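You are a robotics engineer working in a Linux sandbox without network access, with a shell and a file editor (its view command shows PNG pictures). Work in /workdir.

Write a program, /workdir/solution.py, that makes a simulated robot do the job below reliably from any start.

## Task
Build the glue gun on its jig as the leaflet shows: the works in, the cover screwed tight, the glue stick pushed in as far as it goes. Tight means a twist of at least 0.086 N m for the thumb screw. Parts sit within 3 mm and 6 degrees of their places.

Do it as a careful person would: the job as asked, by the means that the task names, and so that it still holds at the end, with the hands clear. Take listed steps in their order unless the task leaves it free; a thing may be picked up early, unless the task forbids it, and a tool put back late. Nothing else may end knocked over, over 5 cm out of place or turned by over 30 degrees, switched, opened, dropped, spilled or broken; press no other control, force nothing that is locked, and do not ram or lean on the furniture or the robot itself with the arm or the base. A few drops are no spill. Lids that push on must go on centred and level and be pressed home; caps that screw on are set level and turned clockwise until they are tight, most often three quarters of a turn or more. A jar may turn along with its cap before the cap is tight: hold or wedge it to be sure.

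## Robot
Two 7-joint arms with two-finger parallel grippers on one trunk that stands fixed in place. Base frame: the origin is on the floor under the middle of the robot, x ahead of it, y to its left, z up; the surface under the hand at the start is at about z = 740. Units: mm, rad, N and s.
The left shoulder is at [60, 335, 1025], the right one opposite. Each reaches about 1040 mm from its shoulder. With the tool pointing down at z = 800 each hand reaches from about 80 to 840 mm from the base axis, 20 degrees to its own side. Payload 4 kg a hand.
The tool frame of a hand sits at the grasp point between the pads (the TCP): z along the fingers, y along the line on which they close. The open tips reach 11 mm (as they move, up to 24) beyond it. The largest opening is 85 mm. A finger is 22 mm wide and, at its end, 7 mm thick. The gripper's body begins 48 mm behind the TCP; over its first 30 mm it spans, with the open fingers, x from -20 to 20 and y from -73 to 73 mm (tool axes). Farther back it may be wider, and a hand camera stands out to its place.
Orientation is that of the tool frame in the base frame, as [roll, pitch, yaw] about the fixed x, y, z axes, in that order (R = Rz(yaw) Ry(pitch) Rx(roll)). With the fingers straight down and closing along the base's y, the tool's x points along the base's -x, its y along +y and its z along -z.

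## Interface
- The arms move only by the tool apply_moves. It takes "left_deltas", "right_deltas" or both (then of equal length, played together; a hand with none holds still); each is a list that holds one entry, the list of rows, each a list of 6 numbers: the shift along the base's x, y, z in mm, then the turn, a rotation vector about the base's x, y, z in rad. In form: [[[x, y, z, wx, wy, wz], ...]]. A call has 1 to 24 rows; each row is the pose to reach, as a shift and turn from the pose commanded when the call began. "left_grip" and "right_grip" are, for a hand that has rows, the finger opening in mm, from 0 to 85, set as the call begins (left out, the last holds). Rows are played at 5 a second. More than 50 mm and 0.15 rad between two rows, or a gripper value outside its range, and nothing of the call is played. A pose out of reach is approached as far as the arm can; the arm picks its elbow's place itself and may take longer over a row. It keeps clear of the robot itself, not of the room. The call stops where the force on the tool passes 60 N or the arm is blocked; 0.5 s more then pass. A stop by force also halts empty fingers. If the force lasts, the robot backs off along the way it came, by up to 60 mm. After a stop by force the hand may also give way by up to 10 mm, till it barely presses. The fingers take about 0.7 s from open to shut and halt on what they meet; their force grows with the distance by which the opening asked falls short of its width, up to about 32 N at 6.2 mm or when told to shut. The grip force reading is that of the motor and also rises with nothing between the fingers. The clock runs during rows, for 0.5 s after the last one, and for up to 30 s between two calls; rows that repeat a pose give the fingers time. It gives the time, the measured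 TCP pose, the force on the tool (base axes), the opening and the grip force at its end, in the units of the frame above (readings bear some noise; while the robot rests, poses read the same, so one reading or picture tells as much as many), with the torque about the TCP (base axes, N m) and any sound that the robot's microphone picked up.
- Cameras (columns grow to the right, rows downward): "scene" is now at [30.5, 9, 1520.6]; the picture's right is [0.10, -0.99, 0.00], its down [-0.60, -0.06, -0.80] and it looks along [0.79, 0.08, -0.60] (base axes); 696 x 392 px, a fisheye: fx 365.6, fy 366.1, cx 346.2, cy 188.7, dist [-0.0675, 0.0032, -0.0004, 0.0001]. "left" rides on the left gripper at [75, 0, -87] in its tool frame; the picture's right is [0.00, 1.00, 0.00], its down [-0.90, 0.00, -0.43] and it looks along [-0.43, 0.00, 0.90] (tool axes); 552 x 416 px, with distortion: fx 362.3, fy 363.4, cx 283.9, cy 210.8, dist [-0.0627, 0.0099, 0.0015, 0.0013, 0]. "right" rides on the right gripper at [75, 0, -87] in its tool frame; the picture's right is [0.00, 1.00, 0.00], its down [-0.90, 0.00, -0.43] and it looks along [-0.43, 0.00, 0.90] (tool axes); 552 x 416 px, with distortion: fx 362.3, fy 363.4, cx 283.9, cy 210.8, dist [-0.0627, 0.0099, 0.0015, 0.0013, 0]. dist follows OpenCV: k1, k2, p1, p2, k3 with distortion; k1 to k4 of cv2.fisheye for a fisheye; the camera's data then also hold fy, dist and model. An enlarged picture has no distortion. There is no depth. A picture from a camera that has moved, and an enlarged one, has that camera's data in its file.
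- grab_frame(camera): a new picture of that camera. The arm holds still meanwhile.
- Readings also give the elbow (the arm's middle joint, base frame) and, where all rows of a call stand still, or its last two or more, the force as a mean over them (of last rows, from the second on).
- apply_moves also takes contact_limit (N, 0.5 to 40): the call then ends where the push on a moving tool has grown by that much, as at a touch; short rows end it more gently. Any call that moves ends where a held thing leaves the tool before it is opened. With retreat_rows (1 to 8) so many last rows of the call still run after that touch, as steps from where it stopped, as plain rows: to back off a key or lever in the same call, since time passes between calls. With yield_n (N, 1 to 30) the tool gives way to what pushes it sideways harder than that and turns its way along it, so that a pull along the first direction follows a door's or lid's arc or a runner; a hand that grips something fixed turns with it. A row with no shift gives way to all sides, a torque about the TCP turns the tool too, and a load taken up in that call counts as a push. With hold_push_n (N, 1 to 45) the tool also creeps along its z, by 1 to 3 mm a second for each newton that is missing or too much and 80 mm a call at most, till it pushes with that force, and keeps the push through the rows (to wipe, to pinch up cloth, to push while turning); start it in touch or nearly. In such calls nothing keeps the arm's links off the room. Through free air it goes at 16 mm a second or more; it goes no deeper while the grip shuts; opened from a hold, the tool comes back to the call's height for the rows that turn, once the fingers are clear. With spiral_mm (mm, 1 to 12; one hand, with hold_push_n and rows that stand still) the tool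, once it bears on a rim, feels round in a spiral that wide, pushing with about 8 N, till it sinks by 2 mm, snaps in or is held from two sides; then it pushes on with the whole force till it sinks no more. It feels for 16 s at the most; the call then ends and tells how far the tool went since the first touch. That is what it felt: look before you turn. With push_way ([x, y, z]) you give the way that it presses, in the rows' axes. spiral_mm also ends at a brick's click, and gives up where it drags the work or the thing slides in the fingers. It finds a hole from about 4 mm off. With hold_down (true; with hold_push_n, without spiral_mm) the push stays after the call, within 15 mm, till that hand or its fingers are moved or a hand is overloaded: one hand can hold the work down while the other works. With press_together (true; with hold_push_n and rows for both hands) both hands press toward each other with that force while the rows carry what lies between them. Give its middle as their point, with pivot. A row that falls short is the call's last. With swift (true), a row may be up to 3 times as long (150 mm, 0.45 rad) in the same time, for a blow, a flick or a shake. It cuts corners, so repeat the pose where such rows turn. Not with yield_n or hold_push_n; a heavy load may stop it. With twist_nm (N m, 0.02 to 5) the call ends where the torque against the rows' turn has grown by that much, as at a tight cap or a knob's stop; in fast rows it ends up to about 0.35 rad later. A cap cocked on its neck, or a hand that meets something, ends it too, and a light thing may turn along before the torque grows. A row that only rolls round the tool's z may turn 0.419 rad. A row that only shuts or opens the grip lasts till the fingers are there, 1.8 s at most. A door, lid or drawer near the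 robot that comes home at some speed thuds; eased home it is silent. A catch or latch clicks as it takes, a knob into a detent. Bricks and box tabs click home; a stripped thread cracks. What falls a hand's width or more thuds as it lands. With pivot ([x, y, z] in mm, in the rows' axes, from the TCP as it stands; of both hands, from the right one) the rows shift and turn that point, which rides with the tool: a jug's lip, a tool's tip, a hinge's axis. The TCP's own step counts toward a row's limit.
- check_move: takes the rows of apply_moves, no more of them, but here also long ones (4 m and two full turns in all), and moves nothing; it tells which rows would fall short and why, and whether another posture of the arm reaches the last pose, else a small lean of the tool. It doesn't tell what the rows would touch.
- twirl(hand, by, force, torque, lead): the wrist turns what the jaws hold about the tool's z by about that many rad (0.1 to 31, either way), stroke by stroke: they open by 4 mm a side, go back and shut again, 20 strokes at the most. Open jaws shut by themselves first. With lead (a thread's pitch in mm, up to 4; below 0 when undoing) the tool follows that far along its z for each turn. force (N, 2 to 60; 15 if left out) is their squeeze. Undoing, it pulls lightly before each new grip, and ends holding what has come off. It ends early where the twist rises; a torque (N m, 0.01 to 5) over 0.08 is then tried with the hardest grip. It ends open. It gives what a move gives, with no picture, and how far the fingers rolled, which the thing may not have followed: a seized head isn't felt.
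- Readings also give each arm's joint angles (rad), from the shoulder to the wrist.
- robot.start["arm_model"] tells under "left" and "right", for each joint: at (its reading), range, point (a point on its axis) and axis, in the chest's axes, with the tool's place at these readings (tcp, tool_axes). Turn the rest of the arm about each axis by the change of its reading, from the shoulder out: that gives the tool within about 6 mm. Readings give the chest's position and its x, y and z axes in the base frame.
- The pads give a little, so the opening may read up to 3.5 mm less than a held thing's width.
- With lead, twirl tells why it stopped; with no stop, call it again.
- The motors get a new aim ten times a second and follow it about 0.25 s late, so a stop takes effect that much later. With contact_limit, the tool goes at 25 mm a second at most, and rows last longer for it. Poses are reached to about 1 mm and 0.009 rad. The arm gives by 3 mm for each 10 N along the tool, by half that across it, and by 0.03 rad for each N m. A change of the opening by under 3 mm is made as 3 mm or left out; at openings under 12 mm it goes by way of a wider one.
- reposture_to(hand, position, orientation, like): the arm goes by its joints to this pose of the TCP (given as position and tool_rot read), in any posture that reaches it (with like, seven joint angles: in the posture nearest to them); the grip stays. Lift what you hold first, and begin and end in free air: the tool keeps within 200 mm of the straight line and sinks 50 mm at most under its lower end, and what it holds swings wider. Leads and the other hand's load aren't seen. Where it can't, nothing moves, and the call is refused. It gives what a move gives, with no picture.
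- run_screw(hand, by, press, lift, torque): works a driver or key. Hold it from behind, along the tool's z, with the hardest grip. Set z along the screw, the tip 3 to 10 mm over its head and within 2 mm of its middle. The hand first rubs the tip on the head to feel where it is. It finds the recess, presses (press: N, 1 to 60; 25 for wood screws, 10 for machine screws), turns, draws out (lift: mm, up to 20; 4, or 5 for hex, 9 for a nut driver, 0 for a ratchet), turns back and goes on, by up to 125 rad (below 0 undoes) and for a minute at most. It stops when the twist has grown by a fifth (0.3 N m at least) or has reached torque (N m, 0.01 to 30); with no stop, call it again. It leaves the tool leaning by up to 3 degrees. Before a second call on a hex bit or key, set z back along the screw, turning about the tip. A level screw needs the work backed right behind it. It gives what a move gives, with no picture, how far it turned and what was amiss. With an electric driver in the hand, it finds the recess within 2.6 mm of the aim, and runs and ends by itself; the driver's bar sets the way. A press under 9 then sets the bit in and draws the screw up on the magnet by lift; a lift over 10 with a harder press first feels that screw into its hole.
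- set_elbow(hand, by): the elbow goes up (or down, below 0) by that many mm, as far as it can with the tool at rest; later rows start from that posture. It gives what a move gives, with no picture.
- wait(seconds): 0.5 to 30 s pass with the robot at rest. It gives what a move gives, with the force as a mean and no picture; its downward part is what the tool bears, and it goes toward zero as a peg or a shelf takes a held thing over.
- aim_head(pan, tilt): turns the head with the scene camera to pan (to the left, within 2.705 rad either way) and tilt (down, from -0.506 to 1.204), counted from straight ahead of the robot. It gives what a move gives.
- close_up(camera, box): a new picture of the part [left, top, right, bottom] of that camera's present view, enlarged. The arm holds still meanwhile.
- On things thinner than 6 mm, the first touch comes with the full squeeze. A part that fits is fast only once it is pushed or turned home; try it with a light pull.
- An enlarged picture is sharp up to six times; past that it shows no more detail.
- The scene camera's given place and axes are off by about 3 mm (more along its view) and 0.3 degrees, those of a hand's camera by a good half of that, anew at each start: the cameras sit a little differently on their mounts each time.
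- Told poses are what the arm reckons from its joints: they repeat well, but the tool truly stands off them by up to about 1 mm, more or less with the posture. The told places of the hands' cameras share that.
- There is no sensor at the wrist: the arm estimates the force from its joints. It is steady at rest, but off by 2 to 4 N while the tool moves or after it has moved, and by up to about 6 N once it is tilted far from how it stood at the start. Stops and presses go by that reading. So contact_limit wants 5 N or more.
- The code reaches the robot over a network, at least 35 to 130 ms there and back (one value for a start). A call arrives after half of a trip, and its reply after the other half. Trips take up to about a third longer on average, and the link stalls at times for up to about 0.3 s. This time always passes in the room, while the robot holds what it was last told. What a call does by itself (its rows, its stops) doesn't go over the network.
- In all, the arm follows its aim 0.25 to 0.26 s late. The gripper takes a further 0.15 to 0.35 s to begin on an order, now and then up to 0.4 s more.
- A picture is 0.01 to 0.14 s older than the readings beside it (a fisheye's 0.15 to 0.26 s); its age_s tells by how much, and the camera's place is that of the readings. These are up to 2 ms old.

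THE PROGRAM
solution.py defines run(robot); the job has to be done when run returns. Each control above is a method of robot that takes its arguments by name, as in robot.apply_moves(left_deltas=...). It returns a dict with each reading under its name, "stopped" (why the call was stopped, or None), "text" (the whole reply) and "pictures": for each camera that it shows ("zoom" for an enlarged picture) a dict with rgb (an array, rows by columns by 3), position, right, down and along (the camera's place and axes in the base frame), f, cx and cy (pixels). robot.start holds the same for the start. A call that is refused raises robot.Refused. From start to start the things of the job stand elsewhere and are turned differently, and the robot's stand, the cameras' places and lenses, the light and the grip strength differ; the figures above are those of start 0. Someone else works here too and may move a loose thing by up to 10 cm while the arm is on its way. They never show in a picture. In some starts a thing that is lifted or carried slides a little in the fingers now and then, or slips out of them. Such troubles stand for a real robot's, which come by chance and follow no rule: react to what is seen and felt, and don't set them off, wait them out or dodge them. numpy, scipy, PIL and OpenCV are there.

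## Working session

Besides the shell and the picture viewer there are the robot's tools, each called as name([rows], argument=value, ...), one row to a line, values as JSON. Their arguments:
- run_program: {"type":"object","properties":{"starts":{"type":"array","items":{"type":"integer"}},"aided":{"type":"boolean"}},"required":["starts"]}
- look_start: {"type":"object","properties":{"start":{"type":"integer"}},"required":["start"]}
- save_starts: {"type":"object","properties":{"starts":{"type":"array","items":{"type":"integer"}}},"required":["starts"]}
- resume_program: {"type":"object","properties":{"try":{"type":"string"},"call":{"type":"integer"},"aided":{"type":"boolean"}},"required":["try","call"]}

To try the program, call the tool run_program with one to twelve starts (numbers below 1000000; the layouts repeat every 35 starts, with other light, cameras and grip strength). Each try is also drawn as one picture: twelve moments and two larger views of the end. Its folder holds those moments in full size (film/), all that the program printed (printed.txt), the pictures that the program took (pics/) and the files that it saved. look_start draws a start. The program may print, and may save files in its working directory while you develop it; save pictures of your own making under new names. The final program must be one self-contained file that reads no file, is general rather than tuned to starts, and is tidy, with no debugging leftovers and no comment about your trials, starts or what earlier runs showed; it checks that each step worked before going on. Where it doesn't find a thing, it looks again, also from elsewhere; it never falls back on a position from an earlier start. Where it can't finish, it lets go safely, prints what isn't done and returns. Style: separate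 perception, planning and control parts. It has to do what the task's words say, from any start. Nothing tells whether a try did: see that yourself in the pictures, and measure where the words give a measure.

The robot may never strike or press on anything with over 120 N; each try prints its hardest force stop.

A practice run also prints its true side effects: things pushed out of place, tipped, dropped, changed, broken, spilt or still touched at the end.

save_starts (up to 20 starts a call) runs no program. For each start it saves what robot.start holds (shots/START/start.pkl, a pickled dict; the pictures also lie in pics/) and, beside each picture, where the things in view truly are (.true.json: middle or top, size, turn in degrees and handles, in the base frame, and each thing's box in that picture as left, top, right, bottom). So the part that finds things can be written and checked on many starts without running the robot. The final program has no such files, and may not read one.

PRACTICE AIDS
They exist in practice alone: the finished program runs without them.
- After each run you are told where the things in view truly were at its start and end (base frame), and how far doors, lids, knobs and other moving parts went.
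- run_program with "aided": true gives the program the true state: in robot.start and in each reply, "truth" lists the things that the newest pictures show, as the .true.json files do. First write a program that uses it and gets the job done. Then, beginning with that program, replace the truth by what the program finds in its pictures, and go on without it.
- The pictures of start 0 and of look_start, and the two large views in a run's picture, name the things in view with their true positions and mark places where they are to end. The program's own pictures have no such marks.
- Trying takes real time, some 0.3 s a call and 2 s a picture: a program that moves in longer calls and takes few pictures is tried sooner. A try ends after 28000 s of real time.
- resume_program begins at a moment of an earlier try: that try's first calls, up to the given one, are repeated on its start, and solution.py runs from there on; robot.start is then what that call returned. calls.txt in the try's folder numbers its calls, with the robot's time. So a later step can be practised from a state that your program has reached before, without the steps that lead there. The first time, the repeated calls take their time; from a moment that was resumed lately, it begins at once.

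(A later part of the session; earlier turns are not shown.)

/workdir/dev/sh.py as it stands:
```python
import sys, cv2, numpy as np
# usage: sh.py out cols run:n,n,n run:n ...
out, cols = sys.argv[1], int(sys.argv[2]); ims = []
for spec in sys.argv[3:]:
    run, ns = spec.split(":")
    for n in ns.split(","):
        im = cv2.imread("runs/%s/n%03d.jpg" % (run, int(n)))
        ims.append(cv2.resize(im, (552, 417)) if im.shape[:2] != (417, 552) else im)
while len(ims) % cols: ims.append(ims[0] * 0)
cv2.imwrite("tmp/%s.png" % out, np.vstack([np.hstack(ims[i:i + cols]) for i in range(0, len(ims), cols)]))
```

run_program(starts=[1,3,4,5,6,7,8,15,10,11,12,13])

```text
start 1: the program ran to its end; ended at 1506 s after 753 calls; force stops 0; side effects: none; picture: runs/041_start1/film.png
truly, at the start (base frame, mm): heater middle [703.0, 132.0, 758.0], turned -90.0 degrees; red stick sleeve middle [619.0, 225.0, 758.0], turned -90.0 degrees; white feed carriage middle [650.0, 155.0, 758.0], turned -90.0 degrees; black stick guide middle [590.0, 59.0, 749.0], turned -15.0 degrees; glue gun trigger middle [476.0, 159.0, 748.0], turned -162.0 degrees; power switch middle [577.0, 207.0, 762.0], turned 122.0 degrees; pilot light module middle [723.0, 200.0, 761.0], turned -95.0 degrees; battery cell middle [526.0, 63.0, 749.0], turned -90.0 degrees; charging module middle [548.0, 210.0, 757.0], turned -90.0 degrees; glue gun cover middle [616.0, -328.0, 755.0], turned -90.0 degrees; long glue stick middle [749.0, -325.0, 763.0], turned -90.0 degrees; thumb screw middle [644.0, -196.0, 748.0], turned 22.0 degrees; thumb screw middle [543.0, -295.0, 761.0], turned -90.0 degrees; thumb screw middle [473.0, -325.0, 748.0], turned 25.0 degrees; right gun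 parts board middle [638.0, -325.0, 752.0], turned -90.0 degrees; glue gun housing middle [623.0, -77.0, 765.0], turned -90.0 degrees
truly, at the end (base frame, mm): heater middle [689.0, 1.0, 767.0], turned -89.0 degrees; red stick sleeve middle [690.0, -49.0, 767.0], turned 91.0 degrees; white feed carriage middle [690.0, -80.0, 767.0], turned -89.0 degrees; black stick guide middle [690.0, -130.0, 767.0], turned 91.0 degrees; glue gun trigger middle [637.0, -78.0, 765.0], turned -89.0 degrees; power switch middle [667.0, -124.0, 771.0], turned -89.0 degrees; pilot light module middle [670.0, -100.0, 770.0], turned -179.0 degrees; battery cell middle [617.0, -127.0, 766.0], turned -79.0 degrees; charging module middle [569.0, -136.0, 766.0], turned 101.0 degrees; glue gun cover middle [623.0, -76.0, 774.0], turned -89.0 degrees; long glue stick middle [690.0, -109.0, 767.0], turned -91.0 degrees; thumb screw middle [704.0, -104.0, 779.0], turned -78.0 degrees; thumb screw middle [668.0, -50.0, 779.0], turned 71.0 degrees; denim shorts middle [597.0, 514.0, 773.0], its own corners (two of the hem, then the upper outer ends) [[587.0, 468.0, 741.0], [717.0, 477.0, 741.0], [715.0, 582.0, 746.0], [567.0, 607.0, 742.0]], the middle of its top edge [673.0, 534.0, 741.0], 18% lying open; right gun parts board middle [638.0, -325.0, 752.0], turned -90.0 degrees; left gun parts board middle [628.0, 160.0, 748.0], turned -90.0 degrees
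t 1505 calls 753 real 2737 cpu 194 MB 367

start 3: the program ran to its end; ended at 1539 s after 856 calls; force stops 0; side effects: none; picture: runs/041_start3/film.png
truly, at the start (base frame, mm): heater middle [720.0, 127.0, 758.0], turned -123.0 degrees; red stick sleeve middle [563.0, 197.0, 758.0], turned 15.0 degrees; white feed carriage middle [621.0, 149.0, 758.0], turned 59.0 degrees; black stick guide middle [650.0, 105.0, 758.0], turned -90.0 degrees; glue gun trigger middle [576.0, 110.0, 756.0], turned -90.0 degrees; power switch middle [665.0, 269.0, 746.0], turned 14.0 degrees; pilot light module middle [722.0, 193.0, 761.0], turned 16.0 degrees; battery cell middle [469.0, 137.0, 749.0], turned -92.0 degrees; charging module middle [524.0, 198.0, 757.0], turned -57.0 degrees; glue gun cover middle [616.0, -328.0, 755.0], turned -90.0 degrees; long glue stick middle [749.0, -325.0, 763.0], turned -90.0 degrees; thumb screw middle [543.0, -250.0, 761.0], turned -90.0 degrees; thumb screw middle [543.0, -295.0, 761.0], turned -90.0 degrees; thumb screw middle [479.0, -366.0, 748.0], turned 142.0 degrees; left gun parts board middle [628.0, 160.0, 748.0], turned -90.0 degrees; glue gun jig middle [628.0, -70.0, 750.0], turned -90.0 degrees
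truly, at the end (base frame, mm): heater middle [689.0, 1.0, 767.0], turned -90.0 degrees; red stick sleeve middle [690.0, -49.0, 767.0], turned 90.0 degrees; white feed carriage middle [690.0, -80.0, 767.0], turned 90.0 degrees; black stick guide middle [690.0, -130.0, 767.0], turned -90.0 degrees; glue gun trigger middle [637.0, -78.0, 765.0], turned -90.0 degrees; power switch middle [666.0, -123.0, 771.0], turned -89.0 degrees; pilot light module middle [669.0, -100.0, 770.0], turned 0.0 degrees; battery cell middle [617.0, -127.0, 766.0], turned 101.0 degrees; charging module middle [569.0, -136.0, 766.0], turned -79.0 degrees; glue gun cover middle [624.0, -76.0, 774.0], turned -90.0 degrees; thumb screw middle [704.0, -104.0, 779.0], turned 76.0 degrees; thumb screw middle [668.0, -51.0, 779.0], turned 100.0 degrees; denim shorts middle [597.0, 514.0, 773.0], its own corners (two of the hem, then the upper outer ends) [[587.0, 468.0, 741.0], [717.0, 477.0, 741.0], [715.0, 582.0, 746.0], [567.0, 607.0, 742.0]], the middle of its top edge [673.0, 534.0, 741.0], 18% lying open; right gun parts board middle [638.0, -325.0, 752.0], turned -90.0 degrees; left gun parts board middle [628.0, 160.0, 748.0], turned -90.0 degrees
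t 1539 calls 856 real 2890 cpu 195 MB 427

start 4: the program ran to its end; ended at 1469 s after 729 calls; force stops 0; side effects: none; picture: runs/041_start4/film.png
truly, at the start (base frame, mm): heater middle [732.0, 203.0, 758.0], turned 75.0 degrees; red stick sleeve middle [682.0, 319.0, 749.0], turned -167.0 degrees; white feed carriage middle [681.0, 205.0, 758.0], turned 145.0 degrees; black stick guide middle [650.0, 155.0, 758.0], turned -90.0 degrees; glue gun trigger middle [474.0, 100.0, 748.0], turned -74.0 degrees; power switch middle [530.0, 247.0, 762.0], turned -146.0 degrees; pilot light module middle [700.0, 260.0, 761.0], turned -90.0 degrees; battery cell middle [499.0, 178.0, 754.0], turned 101.0 degrees; charging module middle [540.0, 312.0, 745.0], turned -168.0 degrees; glue gun cover middle [622.0, -284.0, 755.0], turned -87.0 degrees; long glue stick middle [756.0, -274.0, 763.0], turned -87.0 degrees; thumb screw middle [546.0, -209.0, 761.0], turned -87.0 degrees; thumb screw middle [534.0, -171.0, 748.0], turned 13.0 degrees; thumb screw middle [489.0, -370.0, 748.0], turned 173.0 degrees; left gun parts board middle [628.0, 210.0, 748.0], turned -90.0 degrees; right gun parts board middle [644.0, -279.0, 752.0], turned -87.0 degrees
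truly, at the end (base frame, mm): heater middle [690.0, 51.0, 767.0], turned -89.0 degrees; red stick sleeve middle [690.0, 1.0, 767.0], turned 90.0 degrees; white feed carriage middle [690.0, -30.0, 767.0], turned 91.0 degrees; black stick guide middle [690.0, -80.0, 767.0], turned -90.0 degrees; glue gun trigger middle [637.0, -27.0, 765.0], turned -91.0 degrees; power switch middle [667.0, -74.0, 771.0], turned 91.0 degrees; pilot light module middle [670.0, -50.0, 770.0], turned -89.0 degrees; battery cell middle [617.0, -77.0, 766.0], turned 101.0 degrees; charging module middle [569.0, -87.0, 766.0], turned 102.0 degrees; glue gun cover middle [623.0, -27.0, 774.0], turned -89.0 degrees; thumb screw middle [704.0, -54.0, 779.0], turned -128.0 degrees; thumb screw middle [668.0, 0.0, 779.0], turned 121.0 degrees; denim shorts middle [597.0, 564.0, 773.0], its own corners (two of the hem, then the upper outer ends) [[587.0, 518.0, 741.0], [717.0, 527.0, 741.0], [715.0, 632.0, 746.0], [567.0, 657.0, 742.0]], the middle of its top edge [673.0, 584.0, 741.0], 18% lying open; right gun parts board middle [644.0, -279.0, 752.0], turned -87.0 degrees; left gun parts board middle [628.0, 210.0, 748.0], turned -90.0 degrees; yellow backdrop cloth middle [632.0, -657.0, 767.0], its own corners [[569.0, -553.0, 741.0], [634.0, -613.0, 741.0], [693.0, -711.0, 769.0], [672.0, -604.0, 757.0]], 18% lying open
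t 1468 calls 729 real 2679 cpu 146 MB 371

start 5: the program ran to its end; ended at 1475 s after 758 calls; force stops 0; side effects: none; picture: runs/041_start5/film.png
truly, at the start (base frame, mm): heater middle [733.0, 231.0, 758.0], turned -153.0 degrees; red stick sleeve middle [586.0, 317.0, 749.0], turned -172.0 degrees; white feed carriage middle [683.0, 164.0, 758.0], turned -176.0 degrees; black stick guide middle [637.0, 111.0, 751.0], turned 163.0 degrees; glue gun trigger middle [465.0, 169.0, 748.0], turned 152.0 degrees; power switch middle [766.0, 267.0, 746.0], turned 73.0 degrees; pilot light module middle [698.0, 286.0, 761.0], turned -27.0 degrees; battery cell middle [563.0, 107.0, 749.0], turned -94.0 degrees; charging module middle [533.0, 284.0, 757.0], turned -114.0 degrees; glue gun cover middle [616.0, -278.0, 755.0], turned -90.0 degrees; long glue stick middle [749.0, -275.0, 763.0], turned -90.0 degrees; thumb screw middle [561.0, -161.0, 748.0], turned -3.0 degrees; thumb screw middle [543.0, -245.0, 761.0], turned -90.0 degrees; thumb screw middle [482.0, -330.0, 748.0], turned 14.0 degrees; left gun parts board middle [628.0, 210.0, 748.0], turned -90.0 degrees; right gun parts board middle [638.0, -275.0, 752.0], turned -90.0 degrees
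truly, at the end (base frame, mm): heater middle [690.0, 50.0, 767.0], turned -90.0 degrees; red stick sleeve middle [690.0, 1.0, 767.0], turned 90.0 degrees; white feed carriage middle [690.0, -30.0, 767.0], turned -90.0 degrees; black stick guide middle [690.0, -80.0, 767.0], turned -90.0 degrees; glue gun trigger middle [637.0, -29.0, 765.0], turned -88.0 degrees; power switch middle [666.0, -74.0, 771.0], turned 90.0 degrees; pilot light module middle [669.0, -51.0, 770.0], turned -90.0 degrees; battery cell middle [617.0, -77.0, 766.0], turned -79.0 degrees; charging module middle [568.0, -86.0, 766.0], turned 102.0 degrees; glue gun cover middle [623.0, -27.0, 774.0], turned -90.0 degrees; thumb screw middle [704.0, -54.0, 779.0], turned 96.0 degrees; thumb screw middle [668.0, -1.0, 779.0], turned 102.0 degrees; denim shorts middle [597.0, 564.0, 773.0], its own corners (two of the hem, then the upper outer ends) [[587.0, 518.0, 741.0], [717.0, 527.0, 741.0], [715.0, 632.0, 746.0], [567.0, 657.0, 742.0]], the middle of its top edge [673.0, 584.0, 741.0], 18% lying open; right gun parts board middle [638.0, -275.0, 752.0], turned -90.0 degrees; left gun parts board middle [628.0, 210.0, 748.0], turned -90.0 degrees; yellow backdrop cloth middle [632.0, -657.0, 767.0], its own corners [[569.0, -553.0, 741.0], [634.0, -613.0, 741.0], [693.0, -711.0, 769.0], [672.0, -604.0, 757.0]], 18% lying open
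t 1474 calls 758 real 2612 cpu 138 MB 368

start 6: the program ran to its end; ended at 1457 s after 734 calls; force stops 0; side effects: none; picture: runs/041_start6/film.png
truly, at the start (base frame, mm): heater middle [753.0, 282.0, 758.0], turned -90.0 degrees; red stick sleeve middle [641.0, 361.0, 758.0], turned -4.0 degrees; white feed carriage middle [702.0, 325.0, 758.0], turned 71.0 degrees; black stick guide middle [711.0, 253.0, 758.0], turned -26.0 degrees; glue gun trigger middle [511.0, 240.0, 748.0], turned 92.0 degrees; power switch middle [747.0, 389.0, 762.0], turned 112.0 degrees; pilot light module middle [774.0, 371.0, 761.0], turned -89.0 degrees; battery cell middle [623.0, 311.0, 757.0], turned -90.0 degrees; charging module middle [671.0, 369.0, 757.0], turned -98.0 degrees; glue gun cover middle [666.0, -179.0, 755.0], turned -90.0 degrees; long glue stick middle [799.0, -175.0, 763.0], turned -90.0 degrees; thumb screw middle [741.0, -66.0, 748.0], turned -43.0 degrees; thumb screw middle [593.0, -145.0, 761.0], turned -90.0 degrees; thumb screw middle [504.0, -222.0, 748.0], turned -67.0 degrees; right gun parts board middle [688.0, -175.0, 752.0], turned -90.0 degrees; left gun parts board middle [678.0, 310.0, 748.0], turned -90.0 degrees
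truly, at the end (base frame, mm): heater middle [739.0, 150.0, 767.0], turned -90.0 degrees; red stick sleeve middle [739.0, 101.0, 767.0], turned -90.0 degrees; white feed carriage middle [740.0, 69.0, 767.0], turned -89.0 degrees; black stick guide middle [740.0, 20.0, 767.0], turned -90.0 degrees; glue gun trigger middle [687.0, 71.0, 765.0], turned -88.0 degrees; power switch middle [716.0, 26.0, 771.0], turned 90.0 degrees; pilot light module middle [719.0, 49.0, 770.0], turned -180.0 degrees; battery cell middle [667.0, 22.0, 766.0], turned 101.0 degrees; charging module middle [618.0, 14.0, 766.0], turned 101.0 degrees; glue gun cover middle [672.0, 74.0, 774.0], turned -89.0 degrees; long glue stick middle [740.0, 41.0, 767.0], turned 89.0 degrees; thumb screw middle [754.0, 45.0, 779.0], turned 85.0 degrees; thumb screw middle [718.0, 99.0, 779.0], turned -163.0 degrees; left gun parts board middle [678.0, 310.0, 748.0], turned -90.0 degrees; denim shorts middle [647.0, 664.0, 773.0], its own corners (two of the hem, then the upper outer ends) [[637.0, 618.0, 741.0], [767.0, 627.0, 741.0], [765.0, 732.0, 746.0], [617.0, 757.0, 742.0]], the middle of its top edge [723.0, 684.0, 741.0], 18% lying open
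t 1457 calls 734 real 2662 cpu 146 MB 372

start 7: the program ran to its end; ended at 1468 s after 797 calls; force stops 0; side effects: none; picture: runs/041_start7/film.png
truly, at the start (base frame, mm): heater middle [724.0, 211.0, 758.0], turned -12.0 degrees; red stick sleeve middle [581.0, 284.0, 758.0], turned -5.0 degrees; white feed carriage middle [634.0, 214.0, 758.0], turned 103.0 degrees; black stick guide middle [711.0, 165.0, 758.0], turned 177.0 degrees; glue gun trigger middle [553.0, 169.0, 756.0], turned 102.0 degrees; power switch middle [704.0, 260.0, 762.0], turned 74.0 degrees; pilot light module middle [617.0, 299.0, 745.0], turned -130.0 degrees; battery cell middle [485.0, 190.0, 749.0], turned -155.0 degrees; charging module middle [504.0, 253.0, 745.0], turned 60.0 degrees; glue gun cover middle [616.0, -279.0, 755.0], turned -90.0 degrees; long glue stick middle [749.0, -275.0, 763.0], turned -90.0 degrees; thumb screw middle [543.0, -200.0, 761.0], turned -90.0 degrees; thumb screw middle [628.0, -158.0, 748.0], turned -85.0 degrees; thumb screw middle [471.0, -287.0, 748.0], turned 34.0 degrees; left gun parts board middle [629.0, 205.0, 748.0], turned -90.0 degrees; glue gun housing middle [623.0, -28.0, 765.0], turned -90.0 degrees
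truly, at the end (base frame, mm): heater middle [690.0, 50.0, 767.0], turned -89.0 degrees; red stick sleeve middle [690.0, 1.0, 767.0], turned -90.0 degrees; white feed carriage middle [690.0, -30.0, 767.0], turned -89.0 degrees; black stick guide middle [690.0, -80.0, 767.0], turned -90.0 degrees; glue gun trigger middle [637.0, -29.0, 765.0], turned -89.0 degrees; power switch middle [666.0, -73.0, 771.0], turned 91.0 degrees; pilot light module middle [669.0, -50.0, 770.0], turned 2.0 degrees; battery cell middle [617.0, -77.0, 766.0], turned 101.0 degrees; charging module middle [569.0, -87.0, 766.0], turned 101.0 degrees; glue gun cover middle [624.0, -26.0, 774.0], turned -90.0 degrees; thumb screw middle [704.0, -55.0, 779.0], turned 61.0 degrees; thumb screw middle [668.0, -1.0, 779.0], turned -146.0 degrees; denim shorts middle [597.0, 564.0, 773.0], its own corners (two of the hem, then the upper outer ends) [[587.0, 518.0, 741.0], [717.0, 527.0, 741.0], [715.0, 632.0, 746.0], [567.0, 657.0, 742.0]], the middle of its top edge [673.0, 584.0, 741.0], 18% lying open; right gun parts board middle [638.0, -275.0, 752.0], turned -90.0 degrees; left gun parts board middle [629.0, 205.0, 748.0], turned -90.0 degrees; yellow backdrop cloth middle [632.0, -658.0, 767.0], its own corners [[569.0, -553.0, 741.0], [634.0, -614.0, 741.0], [693.0, -711.0, 769.0], [671.0, -604.0, 757.0]], 18% lying open
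t 1468 calls 797 real 2673 cpu 157 MB 437

start 8: the program ran to its end; ended at 1648 s after 836 calls; force stops 0; side effects: none; picture: runs/041_start8/film.png
truly, at the start (base frame, mm): heater middle [785.0, 241.0, 758.0], turned -132.0 degrees; red stick sleeve middle [640.0, 359.0, 749.0], turned -140.0 degrees; white feed carriage middle [729.0, 223.0, 758.0], turned 32.0 degrees; black stick guide middle [727.0, 164.0, 749.0], turned -18.0 degrees; glue gun trigger middle [563.0, 228.0, 754.0], turned -51.0 degrees; power switch middle [587.0, 307.0, 762.0], turned -180.0 degrees; pilot light module middle [715.0, 298.0, 761.0], turned 64.0 degrees; battery cell middle [536.0, 111.0, 749.0], turned 10.0 degrees; charging module middle [741.0, 354.0, 749.0], turned 0.0 degrees; glue gun cover middle [643.0, -229.0, 755.0], turned -102.0 degrees; long glue stick middle [773.0, -253.0, 763.0], turned -102.0 degrees; thumb screw middle [653.0, -105.0, 748.0], turned 78.0 degrees; thumb screw middle [711.0, -122.0, 748.0], turned 94.0 degrees; thumb screw middle [557.0, -336.0, 748.0], turned -62.0 degrees; right gun parts board middle [665.0, -230.0, 752.0], turned -102.0 degrees; left gun parts board middle [678.0, 260.0, 748.0], turned -90.0 degrees
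truly, at the end (base frame, mm): heater middle [739.0, 100.0, 767.0], turned -90.0 degrees; red stick sleeve middle [740.0, 51.0, 767.0], turned 90.0 degrees; white feed carriage middle [740.0, 19.0, 767.0], turned 88.0 degrees; black stick guide middle [740.0, -30.0, 767.0], turned -90.0 degrees; glue gun trigger middle [687.0, 21.0, 765.0], turned -89.0 degrees; power switch middle [716.0, -24.0, 771.0], turned 91.0 degrees; pilot light module middle [719.0, -1.0, 770.0], turned 0.0 degrees; battery cell middle [667.0, -27.0, 766.0], turned -79.0 degrees; charging module middle [619.0, -36.0, 766.0], turned -79.0 degrees; glue gun cover middle [673.0, 23.0, 774.0], turned -90.0 degrees; thumb screw middle [718.0, 49.0, 779.0], turned 31.0 degrees; thumb screw middle [599.0, -40.0, 779.0], turned 112.0 degrees; thumb screw middle [754.0, -5.0, 779.0], turned -35.0 degrees; denim shorts middle [647.0, 614.0, 773.0], its own corners (two of the hem, then the upper outer ends) [[637.0, 569.0, 741.0], [767.0, 577.0, 741.0], [765.0, 682.0, 746.0], [617.0, 707.0, 742.0]], the middle of its top edge [723.0, 634.0, 741.0], 18% lying open; right gun parts board middle [665.0, -230.0, 752.0], turned -102.0 degrees
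t 1648 calls 836 real 2961 cpu 161 MB 359

start 15: the program ran to its end; ended at 1489 s after 779 calls; force stops 0; side effects: none; picture: runs/041_start15/film.png
truly, at the start (base frame, mm): heater middle [733.0, 188.0, 758.0], turned -138.0 degrees; red stick sleeve middle [629.0, 208.0, 758.0], turned -22.0 degrees; white feed carriage middle [721.0, 60.0, 748.0], turned 56.0 degrees; black stick guide middle [650.0, 105.0, 758.0], turned -90.0 degrees; glue gun trigger middle [515.0, 127.0, 754.0], turned -58.0 degrees; power switch middle [523.0, 228.0, 762.0], turned 101.0 degrees; pilot light module middle [574.0, 213.0, 761.0], turned -120.0 degrees; battery cell middle [466.0, 58.0, 749.0], turned -121.0 degrees; charging module middle [675.0, 257.0, 750.0], turned 101.0 degrees; glue gun cover middle [616.0, -328.0, 755.0], turned -90.0 degrees; long glue stick middle [749.0, -325.0, 763.0], turned -90.0 degrees; thumb screw middle [585.0, -214.0, 751.0], turned -95.0 degrees; thumb screw middle [704.0, -202.0, 751.0], turned 49.0 degrees; thumb screw middle [472.0, -341.0, 748.0], turned 83.0 degrees; left gun parts board middle [628.0, 160.0, 748.0], turned -90.0 degrees; right gun parts board middle [638.0, -325.0, 752.0], turned -90.0 degrees
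truly, at the end (base frame, mm): heater middle [690.0, 1.0, 767.0], turned -89.0 degrees; red stick sleeve middle [690.0, -49.0, 767.0], turned -89.0 degrees; white feed carriage middle [690.0, -81.0, 767.0], turned 89.0 degrees; black stick guide middle [690.0, -130.0, 767.0], turned -90.0 degrees; glue gun trigger middle [637.0, -78.0, 765.0], turned -89.0 degrees; power switch middle [667.0, -124.0, 771.0], turned -89.0 degrees; pilot light module middle [670.0, -100.0, 770.0], turned -179.0 degrees; battery cell middle [617.0, -127.0, 766.0], turned 101.0 degrees; charging module middle [568.0, -136.0, 766.0], turned 101.0 degrees; glue gun cover middle [623.0, -77.0, 774.0], turned -90.0 degrees; thumb screw middle [668.0, -51.0, 779.0], turned -56.0 degrees; thumb screw middle [704.0, -104.0, 779.0], turned 103.0 degrees; denim shorts middle [597.0, 514.0, 773.0], its own corners (two of the hem, then the upper outer ends) [[587.0, 468.0, 741.0], [717.0, 477.0, 741.0], [715.0, 582.0, 746.0], [567.0, 607.0, 742.0]], the middle of its top edge [673.0, 534.0, 741.0], 18% lying open; right gun parts board middle [638.0, -325.0, 752.0], turned -90.0 degrees; left gun parts board middle [628.0, 160.0, 748.0], turned -90.0 degrees
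t 1488 calls 779 real 2618 cpu 159 MB 430

start 10: the program ran to its end; ended at 2665 s after 1507 calls; force stops 0; side effects: gun lower was pushed out of place; picture: runs/041_start10/film.png
truly, at the start (base frame, mm): heater middle [754.0, 194.0, 758.0], turned -144.0 degrees; red stick sleeve middle [768.0, 361.0, 749.0], turned 166.0 degrees; white feed carriage middle [767.0, 279.0, 758.0], turned 172.0 degrees; black stick guide middle [646.0, 192.0, 758.0], turned 20.0 degrees; glue gun trigger middle [594.0, 192.0, 756.0], turned -4.0 degrees; power switch middle [627.0, 394.0, 754.0], turned 116.0 degrees; pilot light module middle [702.0, 315.0, 761.0], turned -159.0 degrees; battery cell middle [623.0, 261.0, 757.0], turned -90.0 degrees; charging module middle [625.0, 309.0, 757.0], turned 167.0 degrees; glue gun cover middle [666.0, -228.0, 755.0], turned -90.0 degrees; long glue stick middle [799.0, -225.0, 763.0], turned -90.0 degrees; thumb screw middle [702.0, -118.0, 748.0], turned -24.0 degrees; thumb screw middle [593.0, -195.0, 761.0], turned -90.0 degrees; thumb screw middle [503.0, -237.0, 748.0], turned 62.0 degrees; right gun parts board middle [688.0, -225.0, 752.0], turned -90.0 degrees; glue gun housing middle [673.0, 23.0, 765.0], turned -90.0 degrees
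truly, at the end (base frame, mm): heater middle [345.0, 84.0, 755.0], turned -54.0 degrees; red stick sleeve middle [374.0, 44.0, 755.0], turned 126.0 degrees; white feed carriage middle [392.0, 19.0, 755.0], turned 126.0 degrees; black stick guide middle [422.0, -23.0, 755.0], turned 125.0 degrees; glue gun trigger middle [341.0, 4.0, 753.0], turned -96.0 degrees; power switch middle [398.0, -30.0, 759.0], turned 126.0 degrees; pilot light module middle [387.0, -10.0, 758.0], turned -144.0 degrees; battery cell middle [361.0, -62.0, 754.0], turned 136.0 degrees; charging module middle [326.0, -97.0, 754.0], turned -44.0 degrees; glue gun cover middle [336.0, -17.0, 762.0], turned -54.0 degrees; long glue stick middle [440.0, -49.0, 753.0], turned 122.0 degrees; thumb screw middle [418.0, 7.0, 767.0], turned 116.0 degrees; thumb screw middle [312.0, -112.0, 767.0], turned -113.0 degrees; denim shorts middle [647.0, 614.0, 773.0], its own corners (two of the hem, then the upper outer ends) [[637.0, 569.0, 741.0], [767.0, 577.0, 741.0], [765.0, 682.0, 746.0], [617.0, 707.0, 742.0]], the middle of its top edge [723.0, 634.0, 741.0], 18% lying open; right gun parts board middle [673.0, -228.0, 752.0], turned -85.0 degrees
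Stopped: row 1 steps farther than a row can; nothing moved. Not done: the glue stick, the last check of the trigger
t 2665 calls 1507 real 4873 cpu 374 MB 478

start 11: the program ran to its end; ended at 1561 s after 797 calls; force stops 0; side effects: none; picture: runs/041_start11/film.png
truly, at the start (base frame, mm): heater middle [734.0, 235.0, 758.0], turned -116.0 degrees; red stick sleeve middle [730.0, 317.0, 758.0], turned -5.0 degrees; white feed carriage middle [652.0, 283.0, 758.0], turned 9.0 degrees; black stick guide middle [637.0, 191.0, 758.0], turned -135.0 degrees; glue gun trigger middle [469.0, 122.0, 748.0], turned -31.0 degrees; power switch middle [490.0, 294.0, 746.0], turned 91.0 degrees; pilot light module middle [591.0, 358.0, 745.0], turned -26.0 degrees; battery cell middle [573.0, 261.0, 757.0], turned -90.0 degrees; charging module middle [585.0, 310.0, 757.0], turned -152.0 degrees; glue gun cover middle [611.0, -229.0, 755.0], turned -87.0 degrees; long glue stick middle [743.0, -218.0, 763.0], turned -87.0 degrees; thumb screw middle [533.0, -155.0, 761.0], turned -87.0 degrees; thumb screw middle [649.0, -112.0, 748.0], turned -16.0 degrees; thumb screw middle [539.0, -245.0, 761.0], turned -87.0 degrees; right gun parts board middle [633.0, -224.0, 752.0], turned -87.0 degrees; glue gun housing middle [623.0, 23.0, 765.0], turned -90.0 degrees
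truly, at the end (base frame, mm): heater middle [690.0, 101.0, 767.0], turned -89.0 degrees; red stick sleeve middle [690.0, 51.0, 767.0], turned 91.0 degrees; white feed carriage middle [690.0, 20.0, 767.0], turned 91.0 degrees; black stick guide middle [690.0, -30.0, 767.0], turned 90.0 degrees; glue gun trigger middle [637.0, 21.0, 765.0], turned -88.0 degrees; power switch middle [666.0, -24.0, 771.0], turned -90.0 degrees; pilot light module middle [669.0, 0.0, 770.0], turned -90.0 degrees; battery cell middle [617.0, -27.0, 766.0], turned 101.0 degrees; charging module middle [569.0, -36.0, 766.0], turned 101.0 degrees; glue gun cover middle [624.0, 23.0, 774.0], turned -90.0 degrees; long glue stick middle [690.0, -9.0, 767.0], turned 89.0 degrees; thumb screw middle [549.0, -40.0, 779.0], turned 164.0 degrees; thumb screw middle [668.0, 50.0, 779.0], turned 57.0 degrees; thumb screw middle [704.0, -4.0, 779.0], turned -78.0 degrees; denim shorts middle [597.0, 614.0, 773.0], its own corners (two of the hem, then the upper outer ends) [[587.0, 568.0, 741.0], [717.0, 577.0, 741.0], [715.0, 682.0, 746.0], [567.0, 707.0, 742.0]], the middle of its top edge [673.0, 634.0, 741.0], 18% lying open; right gun parts board middle [632.0, -224.0, 752.0], turned -87.0 degrees
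t 1561 calls 797 real 2810 cpu 154 MB 436

start 12: the program ran to its end; ended at 884 s after 626 calls; force stops 0; side effects: none; picture: runs/041_start12/film.png
truly, at the start (base frame, mm): heater middle [748.0, 262.0, 758.0], turned -110.0 degrees; red stick sleeve middle [646.0, 299.0, 758.0], turned 129.0 degrees; white feed carriage middle [742.0, 183.0, 758.0], turned 166.0 degrees; black stick guide middle [684.0, 160.0, 751.0], turned 12.0 degrees; glue gun trigger middle [601.0, 186.0, 756.0], turned -64.0 degrees; power switch middle [699.0, 370.0, 746.0], turned 173.0 degrees; pilot light module middle [816.0, 262.0, 745.0], turned 85.0 degrees; battery cell middle [522.0, 217.0, 749.0], turned 171.0 degrees; charging module middle [637.0, 353.0, 745.0], turned 27.0 degrees; glue gun cover middle [676.0, -232.0, 755.0], turned -91.0 degrees; long glue stick middle [809.0, -230.0, 763.0], turned -91.0 degrees; thumb screw middle [748.0, -93.0, 748.0], turned -88.0 degrees; thumb screw middle [623.0, -108.0, 748.0], turned 27.0 degrees; thumb screw middle [517.0, -266.0, 748.0], turned 4.0 degrees; right gun parts board middle [698.0, -228.0, 752.0], turned -91.0 degrees; glue gun housing middle [673.0, 23.0, 765.0], turned -90.0 degrees
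truly, at the end (base frame, mm): heater middle [740.0, 98.0, 767.0], turned -90.0 degrees; red stick sleeve middle [740.0, 49.0, 767.0], turned -90.0 degrees; white feed carriage middle [740.0, 18.0, 767.0], turned 90.0 degrees; black stick guide middle [740.0, -32.0, 767.0], turned 89.0 degrees; glue gun trigger middle [687.0, 21.0, 765.0], turned -91.0 degrees; power switch middle [716.0, -25.0, 771.0], turned 90.0 degrees; pilot light module middle [719.0, -2.0, 770.0], turned 90.0 degrees; battery cell middle [667.0, -28.0, 766.0], turned 100.0 degrees; charging module middle [619.0, -37.0, 766.0], turned 101.0 degrees; glue gun cover middle [674.0, -115.0, 778.0], turned -91.0 degrees; long glue stick middle [809.0, -230.0, 763.0], turned -91.0 degrees; thumb screw middle [748.0, -93.0, 748.0], turned -88.0 degrees; thumb screw middle [623.0, -108.0, 748.0], turned 27.0 degrees; thumb screw middle [517.0, -266.0, 748.0], turned 4.0 degrees; denim shorts middle [647.0, 614.0, 773.0], its own corners (two of the hem, then the upper outer ends) [[637.0, 569.0, 741.0], [767.0, 577.0, 741.0], [765.0, 682.0, 746.0], [617.0, 707.0, 742.0]], the middle of its top edge [723.0, 634.0, 741.0], 18% lying open
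Stopped: the cover is nowhere to be seen. Not done: the cover, the screw 1, the screw 2, the screw 3, the glue stick, the last check of the trigger
t 883 calls 626 real 1558 cpu 186 MB 418

start 13: the program ran to its end; ended at 1392 s after 693 calls; force stops 0; side effects: none; picture: runs/041_start13/film.png
truly, at the start (base frame, mm): heater middle [683.0, 193.0, 758.0], turned -95.0 degrees; red stick sleeve middle [710.0, 253.0, 758.0], turned 56.0 degrees; white feed carriage middle [633.0, 221.0, 758.0], turned -95.0 degrees; black stick guide middle [642.0, 120.0, 749.0], turned -169.0 degrees; glue gun trigger middle [555.0, 183.0, 756.0], turned -95.0 degrees; power switch middle [527.0, 279.0, 762.0], turned -19.0 degrees; pilot light module middle [676.0, 289.0, 761.0], turned 64.0 degrees; battery cell middle [491.0, 131.0, 749.0], turned -127.0 degrees; charging module middle [618.0, 260.0, 757.0], turned -87.0 degrees; glue gun cover middle [617.0, -281.0, 755.0], turned -88.0 degrees; long glue stick middle [750.0, -273.0, 763.0], turned -88.0 degrees; thumb screw middle [542.0, -205.0, 761.0], turned -88.0 degrees; thumb screw middle [615.0, -165.0, 748.0], turned -163.0 degrees; thumb screw middle [474.0, -315.0, 748.0], turned -58.0 degrees; left gun parts board middle [611.0, 228.0, 748.0], turned -95.0 degrees; glue gun housing middle [623.0, -28.0, 765.0], turned -90.0 degrees
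truly, at the end (base frame, mm): heater middle [690.0, 51.0, 767.0], turned -89.0 degrees; red stick sleeve middle [690.0, 1.0, 767.0], turned 91.0 degrees; white feed carriage middle [690.0, -30.0, 767.0], turned 91.0 degrees; black stick guide middle [690.0, -81.0, 767.0], turned -90.0 degrees; glue gun trigger middle [637.0, -29.0, 765.0], turned -89.0 degrees; power switch middle [667.0, -74.0, 771.0], turned 91.0 degrees; pilot light module middle [669.0, -50.0, 770.0], turned 0.0 degrees; battery cell middle [617.0, -77.0, 766.0], turned 101.0 degrees; charging module middle [569.0, -86.0, 766.0], turned 101.0 degrees; glue gun cover middle [623.0, -26.0, 774.0], turned -90.0 degrees; thumb screw middle [704.0, -54.0, 779.0], turned 81.0 degrees; thumb screw middle [668.0, -1.0, 779.0], turned 138.0 degrees; denim shorts middle [597.0, 564.0, 773.0], its own corners (two of the hem, then the upper outer ends) [[587.0, 518.0, 741.0], [717.0, 527.0, 741.0], [715.0, 632.0, 746.0], [567.0, 657.0, 742.0]], the middle of its top edge [673.0, 584.0, 741.0], 18% lying open; left gun parts board middle [611.0, 227.0, 748.0], turned -95.0 degrees; right gun parts board middle [639.0, -277.0, 752.0], turned -88.0 degrees; yellow backdrop cloth middle [632.0, -658.0, 767.0], its own corners [[569.0, -553.0, 741.0], [634.0, -614.0, 741.0], [693.0, -711.0, 769.0], [671.0, -604.0, 757.0]], 18% lying open
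t 1392 calls 693 real 2548 cpu 149 MB 369
```

```bash
cd /workdir && sed -n '/== the glue stick/,$p' runs/041_start10/log.txt | cut -c1-200 | head -90
```

```text
1492 c763 == the glue stick
1504 c768   measure stick ok (0.80 0.88 False) at [ 798.7 -225.   763.2] moved [ 3.3 -1.5 -4.3] up (0.00 -0.00 1.00) (n121 n122)
1504 c768  plan stick (right 7 final 4.92 17 9) 1.0s
1518 c774  pick ((0.78 99.85) (0.46 0.09)) width 6.90 
1525 c777   held ((0.79 77.97) (0.80 80.00)) [ 0.7  0.2  0.2 -0.   0.2  0.1] n123
1525 c777   anchor cover (0.75 128.90) [ 0.1 -1.3 -0.5] rise 0.32 
1540 c782    feel again 2 True [-0.8 -1.8  0.4]
1542 c783   bear down left [ 0.1 -0.1 -0.1  0.2 -0.2  0. ] F [-10.2   0.6  24.8] tilt 0.09
1542 c783  thread
1543 c784     at [233.   -0.7  36.3] F [ 1.1 -1.7  1.8] 
1546 c785    ! apply_moves stopped in row 15 (right hand): the held thing left the tool; the commanded pose is now the measured one ()
1546 c785     at [190.6  -1.   36.5] F [ 1.8 -4.4  3.4] stop
1556 c788  LAY DOWN 0.00
1564 c794   measure stick NOTFOUND (0.71 0.05 False) at [737.7 -96.7 755.5] moved [0. 0. 0.] up (0.00 -0.00 1.00) (n124 n125)
1571 c799 find_large right board ([ 688. -224.  753.] [ 688. -224.  752.] [ 688. -224.  752.])
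1571 c802 find_large left board ([680. 261. 748.] [681. 262. 748.] [681. 262. 748.])
1571 c804 find_large leaflet ([917. 125. 872.] [922. 129. 872.])
1571 c825 find_parts ((stick [ 717. -119.  785.] (249 51)))
1588 c829   measure stick ok (0.71 0.83 False) at [ 738.6 -130.8  760.7] moved [ 21.1 -12.2 -24.5] up (0.06 0.00 1.00) (n126 n127)
1588 c829   error stick ([77.8  0.2 -6.2] [ 0.   3.6 -0.3]) 
1588 c829  plan stick (right 7 final 4.32 13 10) 0.7s
1603 c835  pick ((0.79 155.01) (0.60 0.16)) width 6.90 
1605 c836    ! apply_moves stopped in row 6 (right hand): the held thing left the tool; the commanded pose is now the measured one ()
1605 c836   TRAVEL SHORT right [ 0.2 -0.1  0.8 -0.1 -0.2  0.2] goal [ 738.7 -102.1  823.7] [ 707.7 -111.1   78.1   15.6] roll -100.78
1605 c836  LAY DOWN 0.00
1614 c842   anchor cover (0.69 584.59) [0.4 4.5 1.6] rise -0.34 
1614 c842   measure stick ok (0.48 0.56 False) at [741.8 -63.4 784.4] moved [  2.3 -29.2  -0.8] up (-0.00 0.00 1.00) (n128 n129)
1614 c842   error stick ([14.9 -0.1 17.5] [ 0.  -0.   1.4]) 
1614 c842  plan stick (right 7 final 6.10 17 17) 0.8s
1627 c847  pick ((0.76 86.12) (1.43 1.39)) width 6.90 
1629 c849   held ((0.72 63.68) (0.73 66.33)) [ 0.1 -0.4  0.  -0.   0.  -0.3] n130
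1629 c849   anchor cover (0.22 -13.23) [0. 0. 0.] rise 0.00 n131
1643 c854    feel again 2 True [-0.2 -1.1 -0.4]
1645 c855   bear down left [ 0.   0.1 -0.1 -0.2 -0.2 -0.1] F [-10.8   2.2  24.7] tilt 0.15
1645 c855  thread
1646 c856     at [226.2  -6.1  36.3] F [ 0.4 -4.7  3.1] 
1650 c857     at [191.   -4.2  36.9] F [ 0.8 -3.7  2.2] stop
1653 c858     at [188.   -3.9  36.3] F [ 1.4 -4.6  1.4] stop
1656 c859     at [166.2  -0.2  36.6] F [  0.7 -20.6   2.5] 
1656 c859  drive
1657 c860     at [165.7  -0.3  36.6] F [  0.8 -20.4   2.4] 
1659 c861     at [158.1   0.9  37.3] F [ 0.1 -3.4  0.3] stop
1662 c862     at [146.4   2.6  37.3] F [ 0.5 -5.2  1. ] stop
1665 c863     at [140.3   5.5  39.2] F [-1.5 -6.1  2.8] stop
1675 c865    ! apply_moves stopped in row 18 (right hand): the arm was blocked; the commanded pose is now the measured one ()
1675 c865     at [107.   31.6  57.3] F [-1.6 -3.6  1.7] stop
1679 c866     at [123.8   3.5  37.9] F [ 0.5 -5.   0.8] stop
1683 c867     at [124.7   1.9  35.5] F [-0.2 -5.1  0.8] stop
1687 c868     at [124.8   2.5  34.1] F [-0.9 -5.6  1.4] stop
1687 c868    feel again 5 True [-0.9 -5.6  1.4]
1691 c869     at [123.    7.9  35.4] F [ 0.3 -4.6  1.7] stop
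1696 c870     at [114.4  19.   41.5] F [-0.4 -9.1  1.5] stop
1697 c871     at [117.2  17.7  40.2] F [ 0.7 -5.3 -0.4] 
1701 c873     at [116.9  16.   77.5] F [ 1.5 -2.8  1.8] 
1718 c880   anchor cover (0.20 -151.02) [0. 0. 0.] rise 0.00 n132
1718 c880   measure stick ok (0.54 0.47 False) at [761.7 -54.4 778.9] moved [ -6.2 -30.3   7. ] up (0.05 0.00 1.00) (n133 n134)
1718 c880   error stick ([ 6.2 19.9 12. ] [-0.   2.7  3.9]) 
1718 c880  plan stick (right 7 final 6.07 16 17) 0.6s
1733 c886  pick ((0.49 35.82) (0.31 0.07)) width 6.90 
1735 c888   held ((0.44 24.78) (0.47 29.47)) [-0.1  0.1 -0.   0.  -0.   0.9] n135
1735 c888   anchor cover (0.32 2.88) [-3.3 -5.3  0. ] rise -0.15 n136
1751 c894    feel again 2 True [-1.2  0.2  0.3]
1753 c895   bear down left [ 1.  -0.4 -0.1  0.1 -0.  -0. ] F [-10.8   2.8  24.9] tilt 0.15
1753 c895  thread
1755 c896     at [223.   -5.6  32.7] F [-0.6 -0.9  2.2] 
1760 c897     at [162.9  -5.6  33.9] F [ 0.2 -4.5  5.9] 
1760 c897  drive
1761 c898     at [162.8  -5.6  33.7] F [ 0.3 -4.3  5.8] 
1764 c899     at [141.3  -1.1  34.4] F [-0.1 -6.1  3.6] stop
1769 c900     at [122.    9.8  37. ] F [ 2.5 -6.4  3.3] stop
1776 c902     at [71.4 20.5 41.3] F [ 16.  -13.5   3.7] 
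1777 c903     at [77.2 19.7 41.7] F [17.7 -8.9  4.7] 
1781 c905     at [67.9  6.1 75.8] F [-0.7 -5.1  2.4] 
1798 c913   anchor cover (0.24 -56.02) [0. 0. 0.] rise 0.00 n137
1798 c913   measure stick ok (0.77 0.96 False) at [755.9 -38.3 756.5] moved [  5.6  -1.1 -10. ] up (0.00 -0.00 1.00) (n138 n139)
1798 c913   error stick ([-15.3  17.7 -10.4] [-0.   0.  32.4]) 
1798 c913  plan stick (right 7 final 6.74 17 17) 0.6s
1812 c918  pick ((0.88 74.52) (1.62 1.45)) width 6.90 
1814 c920   held ((0.71 61.43) (0.76 70.89)) [-0.6 -0.3 -0.1 -0.  -0.2 -0.1] n140
1814 c920   anchor cover (0.22 -11.81) [0. 0. 0.] rise 0.00 n141
1829 c925    feel again 2 True [-0.9 -2.3 -0.6]
1831 c926   bear down left [ 0.1  0.1  0.  -0.1 -0.1 -0. ] F [-11.1   0.9  24.4] tilt 0.15
1831 c926  thread
1833 c927     at [227.3  -6.   35.7] F [ 0.  -3.6  2. ] 
1837 c928     at [186.3  -4.9  34.1] F [ 1.9 -5.2  0.9] stop
1839 c929     at [185.5  -5.2  34.9] F [ 0.8 -6.3  2.8] stop
1842 c930     at [183.7  -2.6  35.4] F [ 1.2 -5.5  0.4] stop
1845 c931     at [170.2   0.8  34.9] F [  0.9 -23.9   3.9] 
1845 c931    feel again 2 False [  0.9 -23.9   3.9]
1845 c931  drive
```

```bash
cd /workdir && sed -n '/== the cover/,$p' runs/041_start12/log.txt | grep -v -E "anchor housing|error (sleeve|heater|guide|carr|pilot|switch|trig|charg|cell)|measure (sleeve|heater|guide|carr|pilot|switch|trig|charg|cell)" | cut -c1-220 | head -70
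```

```text
 500 c280 == the cover
 509 c284   measure cover ok (0.70 0.41 False) at [ 677.  -231.6  755.9] moved [-0.6  1.1  0.4] up (0.00 -0.00 1.00) (n53 n54)
 588 c325   measure cover ok (0.72 0.60 False) at [ 677.3 -231.5  755.7] moved [0.3 0.2 0.2] up (0.00 -0.00 1.00) (n73 n74)
 588 c325  plan cover (right 42.50 final 2.65 9 9) 0.1s
 605 c331  pick ((0.83 461.48) (1.08 0.15)) width 42.30 
 607 c332    ! apply_moves stopped in row 7 (right hand): the held thing left the tool; the commanded pose is now the measured one ()
 607 c332   TRAVEL SHORT right [-0.3 -0.4 13.8 -0.2 -0.1  0. ] goal [680.6 -94.7 828.7] [620.5 -30.8  56.8  32.8] roll -14.73
 607 c332  LAY DOWN 18.80
 615 c338   anchor jig (0.65 370.93) [-0.4 -0.1  0. ] rise 0.62 
 615 c338   measure cover NOTFOUND (0.29 0.38 False) at [673.2 -48.4 770. ] moved [0. 0. 0.] up (0.00 0.00 1.00) (n75 n76)
 622 c343 find_large cover MISSING
 622 c346 find_large right board ([ 699. -229.  752.] [ 699. -229.  752.] [ 698. -230.  752.])
 622 c349 find_large left board ([677. 260. 748.] [677. 260. 748.] [677. 260. 748.])
 622 c351 find_large leaflet ([933.  32. 872.] [921.  28. 872.])
 622 c355 find_large cover MISSING
 622 c357 find_large cover MISSING
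 622 c378 find_parts ((stick [ 806. -230.  768.] (267 218 89)) (screw 1 [ 518. -268.  748.] (70 21 21)) (screw 2 [ 623. -109.  748.] (59 21 21)) (screw 3 [ 673. -144.  756.] (22 21 21)))
 680 c409 find_parts () (MISSING cover)
 682 c412 find_large cover MISSING
 682 c415 find_large right board ([ 699. -229.  752.] [ 699. -229.  752.] [ 698. -230.  752.])
 682 c418 find_large left board ([677. 260. 748.] [677. 260. 748.] [677. 260. 748.])
 682 c420 find_large leaflet ([933.  32. 872.] [928.  28. 872.])
 682 c423 find_large cover MISSING
 682 c425 find_large cover MISSING
 682 c446 find_parts ((stick [ 806. -229.  768.] (268 219 96)) (screw 1 [ 518. -268.  748.] (70 22 21)) (screw 2 [ 623. -109.  748.] (59 22 21)) (screw 3 [ 596. -166.  772.] (23 22 21)))
 741 c477 find_parts () (MISSING cover)
 741 c477 TROUBLE the cover is nowhere to be seen
 750 c482 == the cover
 755 c486 find_large cover MISSING
 755 c489 find_large right board ([ 699. -229.  752.] [ 699. -229.  752.] [ 698. -230.  752.])
 755 c492 find_large left board ([677. 260. 748.] [677. 260. 748.] [677. 260. 748.])
 755 c494 find_large leaflet ([933.  32. 872.] [921.  28. 872.])
 755 c497 find_large cover MISSING
 755 c499 find_large cover MISSING
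 755 c520 find_parts ((stick [ 806. -230.  768.] (268 220 97)) (screw 1 [ 518. -268.  748.] (70 22 21)) (screw 2 [ 623. -109.  748.] (59 22 21)) (screw 3 [ 673. -144.  756.] (22 22 21)))
 811 c551 find_parts () (MISSING cover)
 813 c555 find_large cover MISSING
 813 c558 find_large right board ([ 699. -229.  752.] [ 699. -229.  752.] [ 698. -230.  752.])
 813 c561 find_large left board ([677. 260. 748.] [677. 260. 748.] [677. 260. 748.])
 813 c563 find_large leaflet ([933.  32. 872.] [928.  28. 872.])
 813 c566 find_large cover MISSING
 813 c568 find_large cover MISSING
 813 c589 find_parts ((stick [ 806. -230.  768.] (268 220 96)) (screw 1 [ 518. -268.  748.] (70 21 21)) (screw 2 [ 623. -109.  748.] (59 21 21)) (screw 3 [ 673. -144.  756.] (22 21 21)))
 869 c620 find_parts () (MISSING cover)
 869 c620 TROUBLE the cover is nowhere to be seen
 883 c626 == end
```

View /workdir/runs/041_start10/film.png

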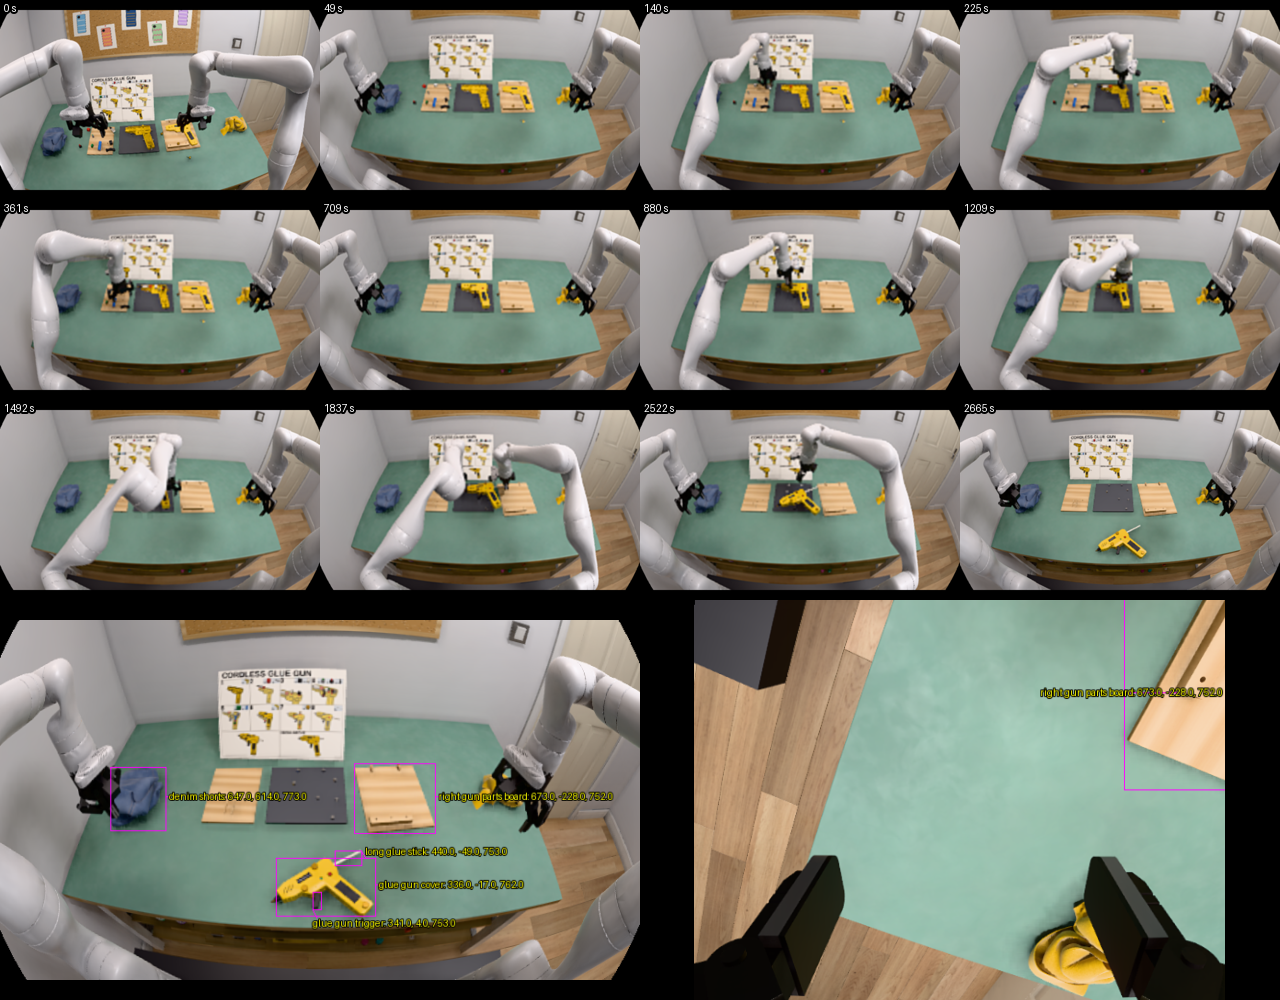

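```bash
cd /workdir && python dev/sh.py a 4 041_start10:123,124,126,127,128,129,130,131,132,133,135,136
```

```text
(no output)
```

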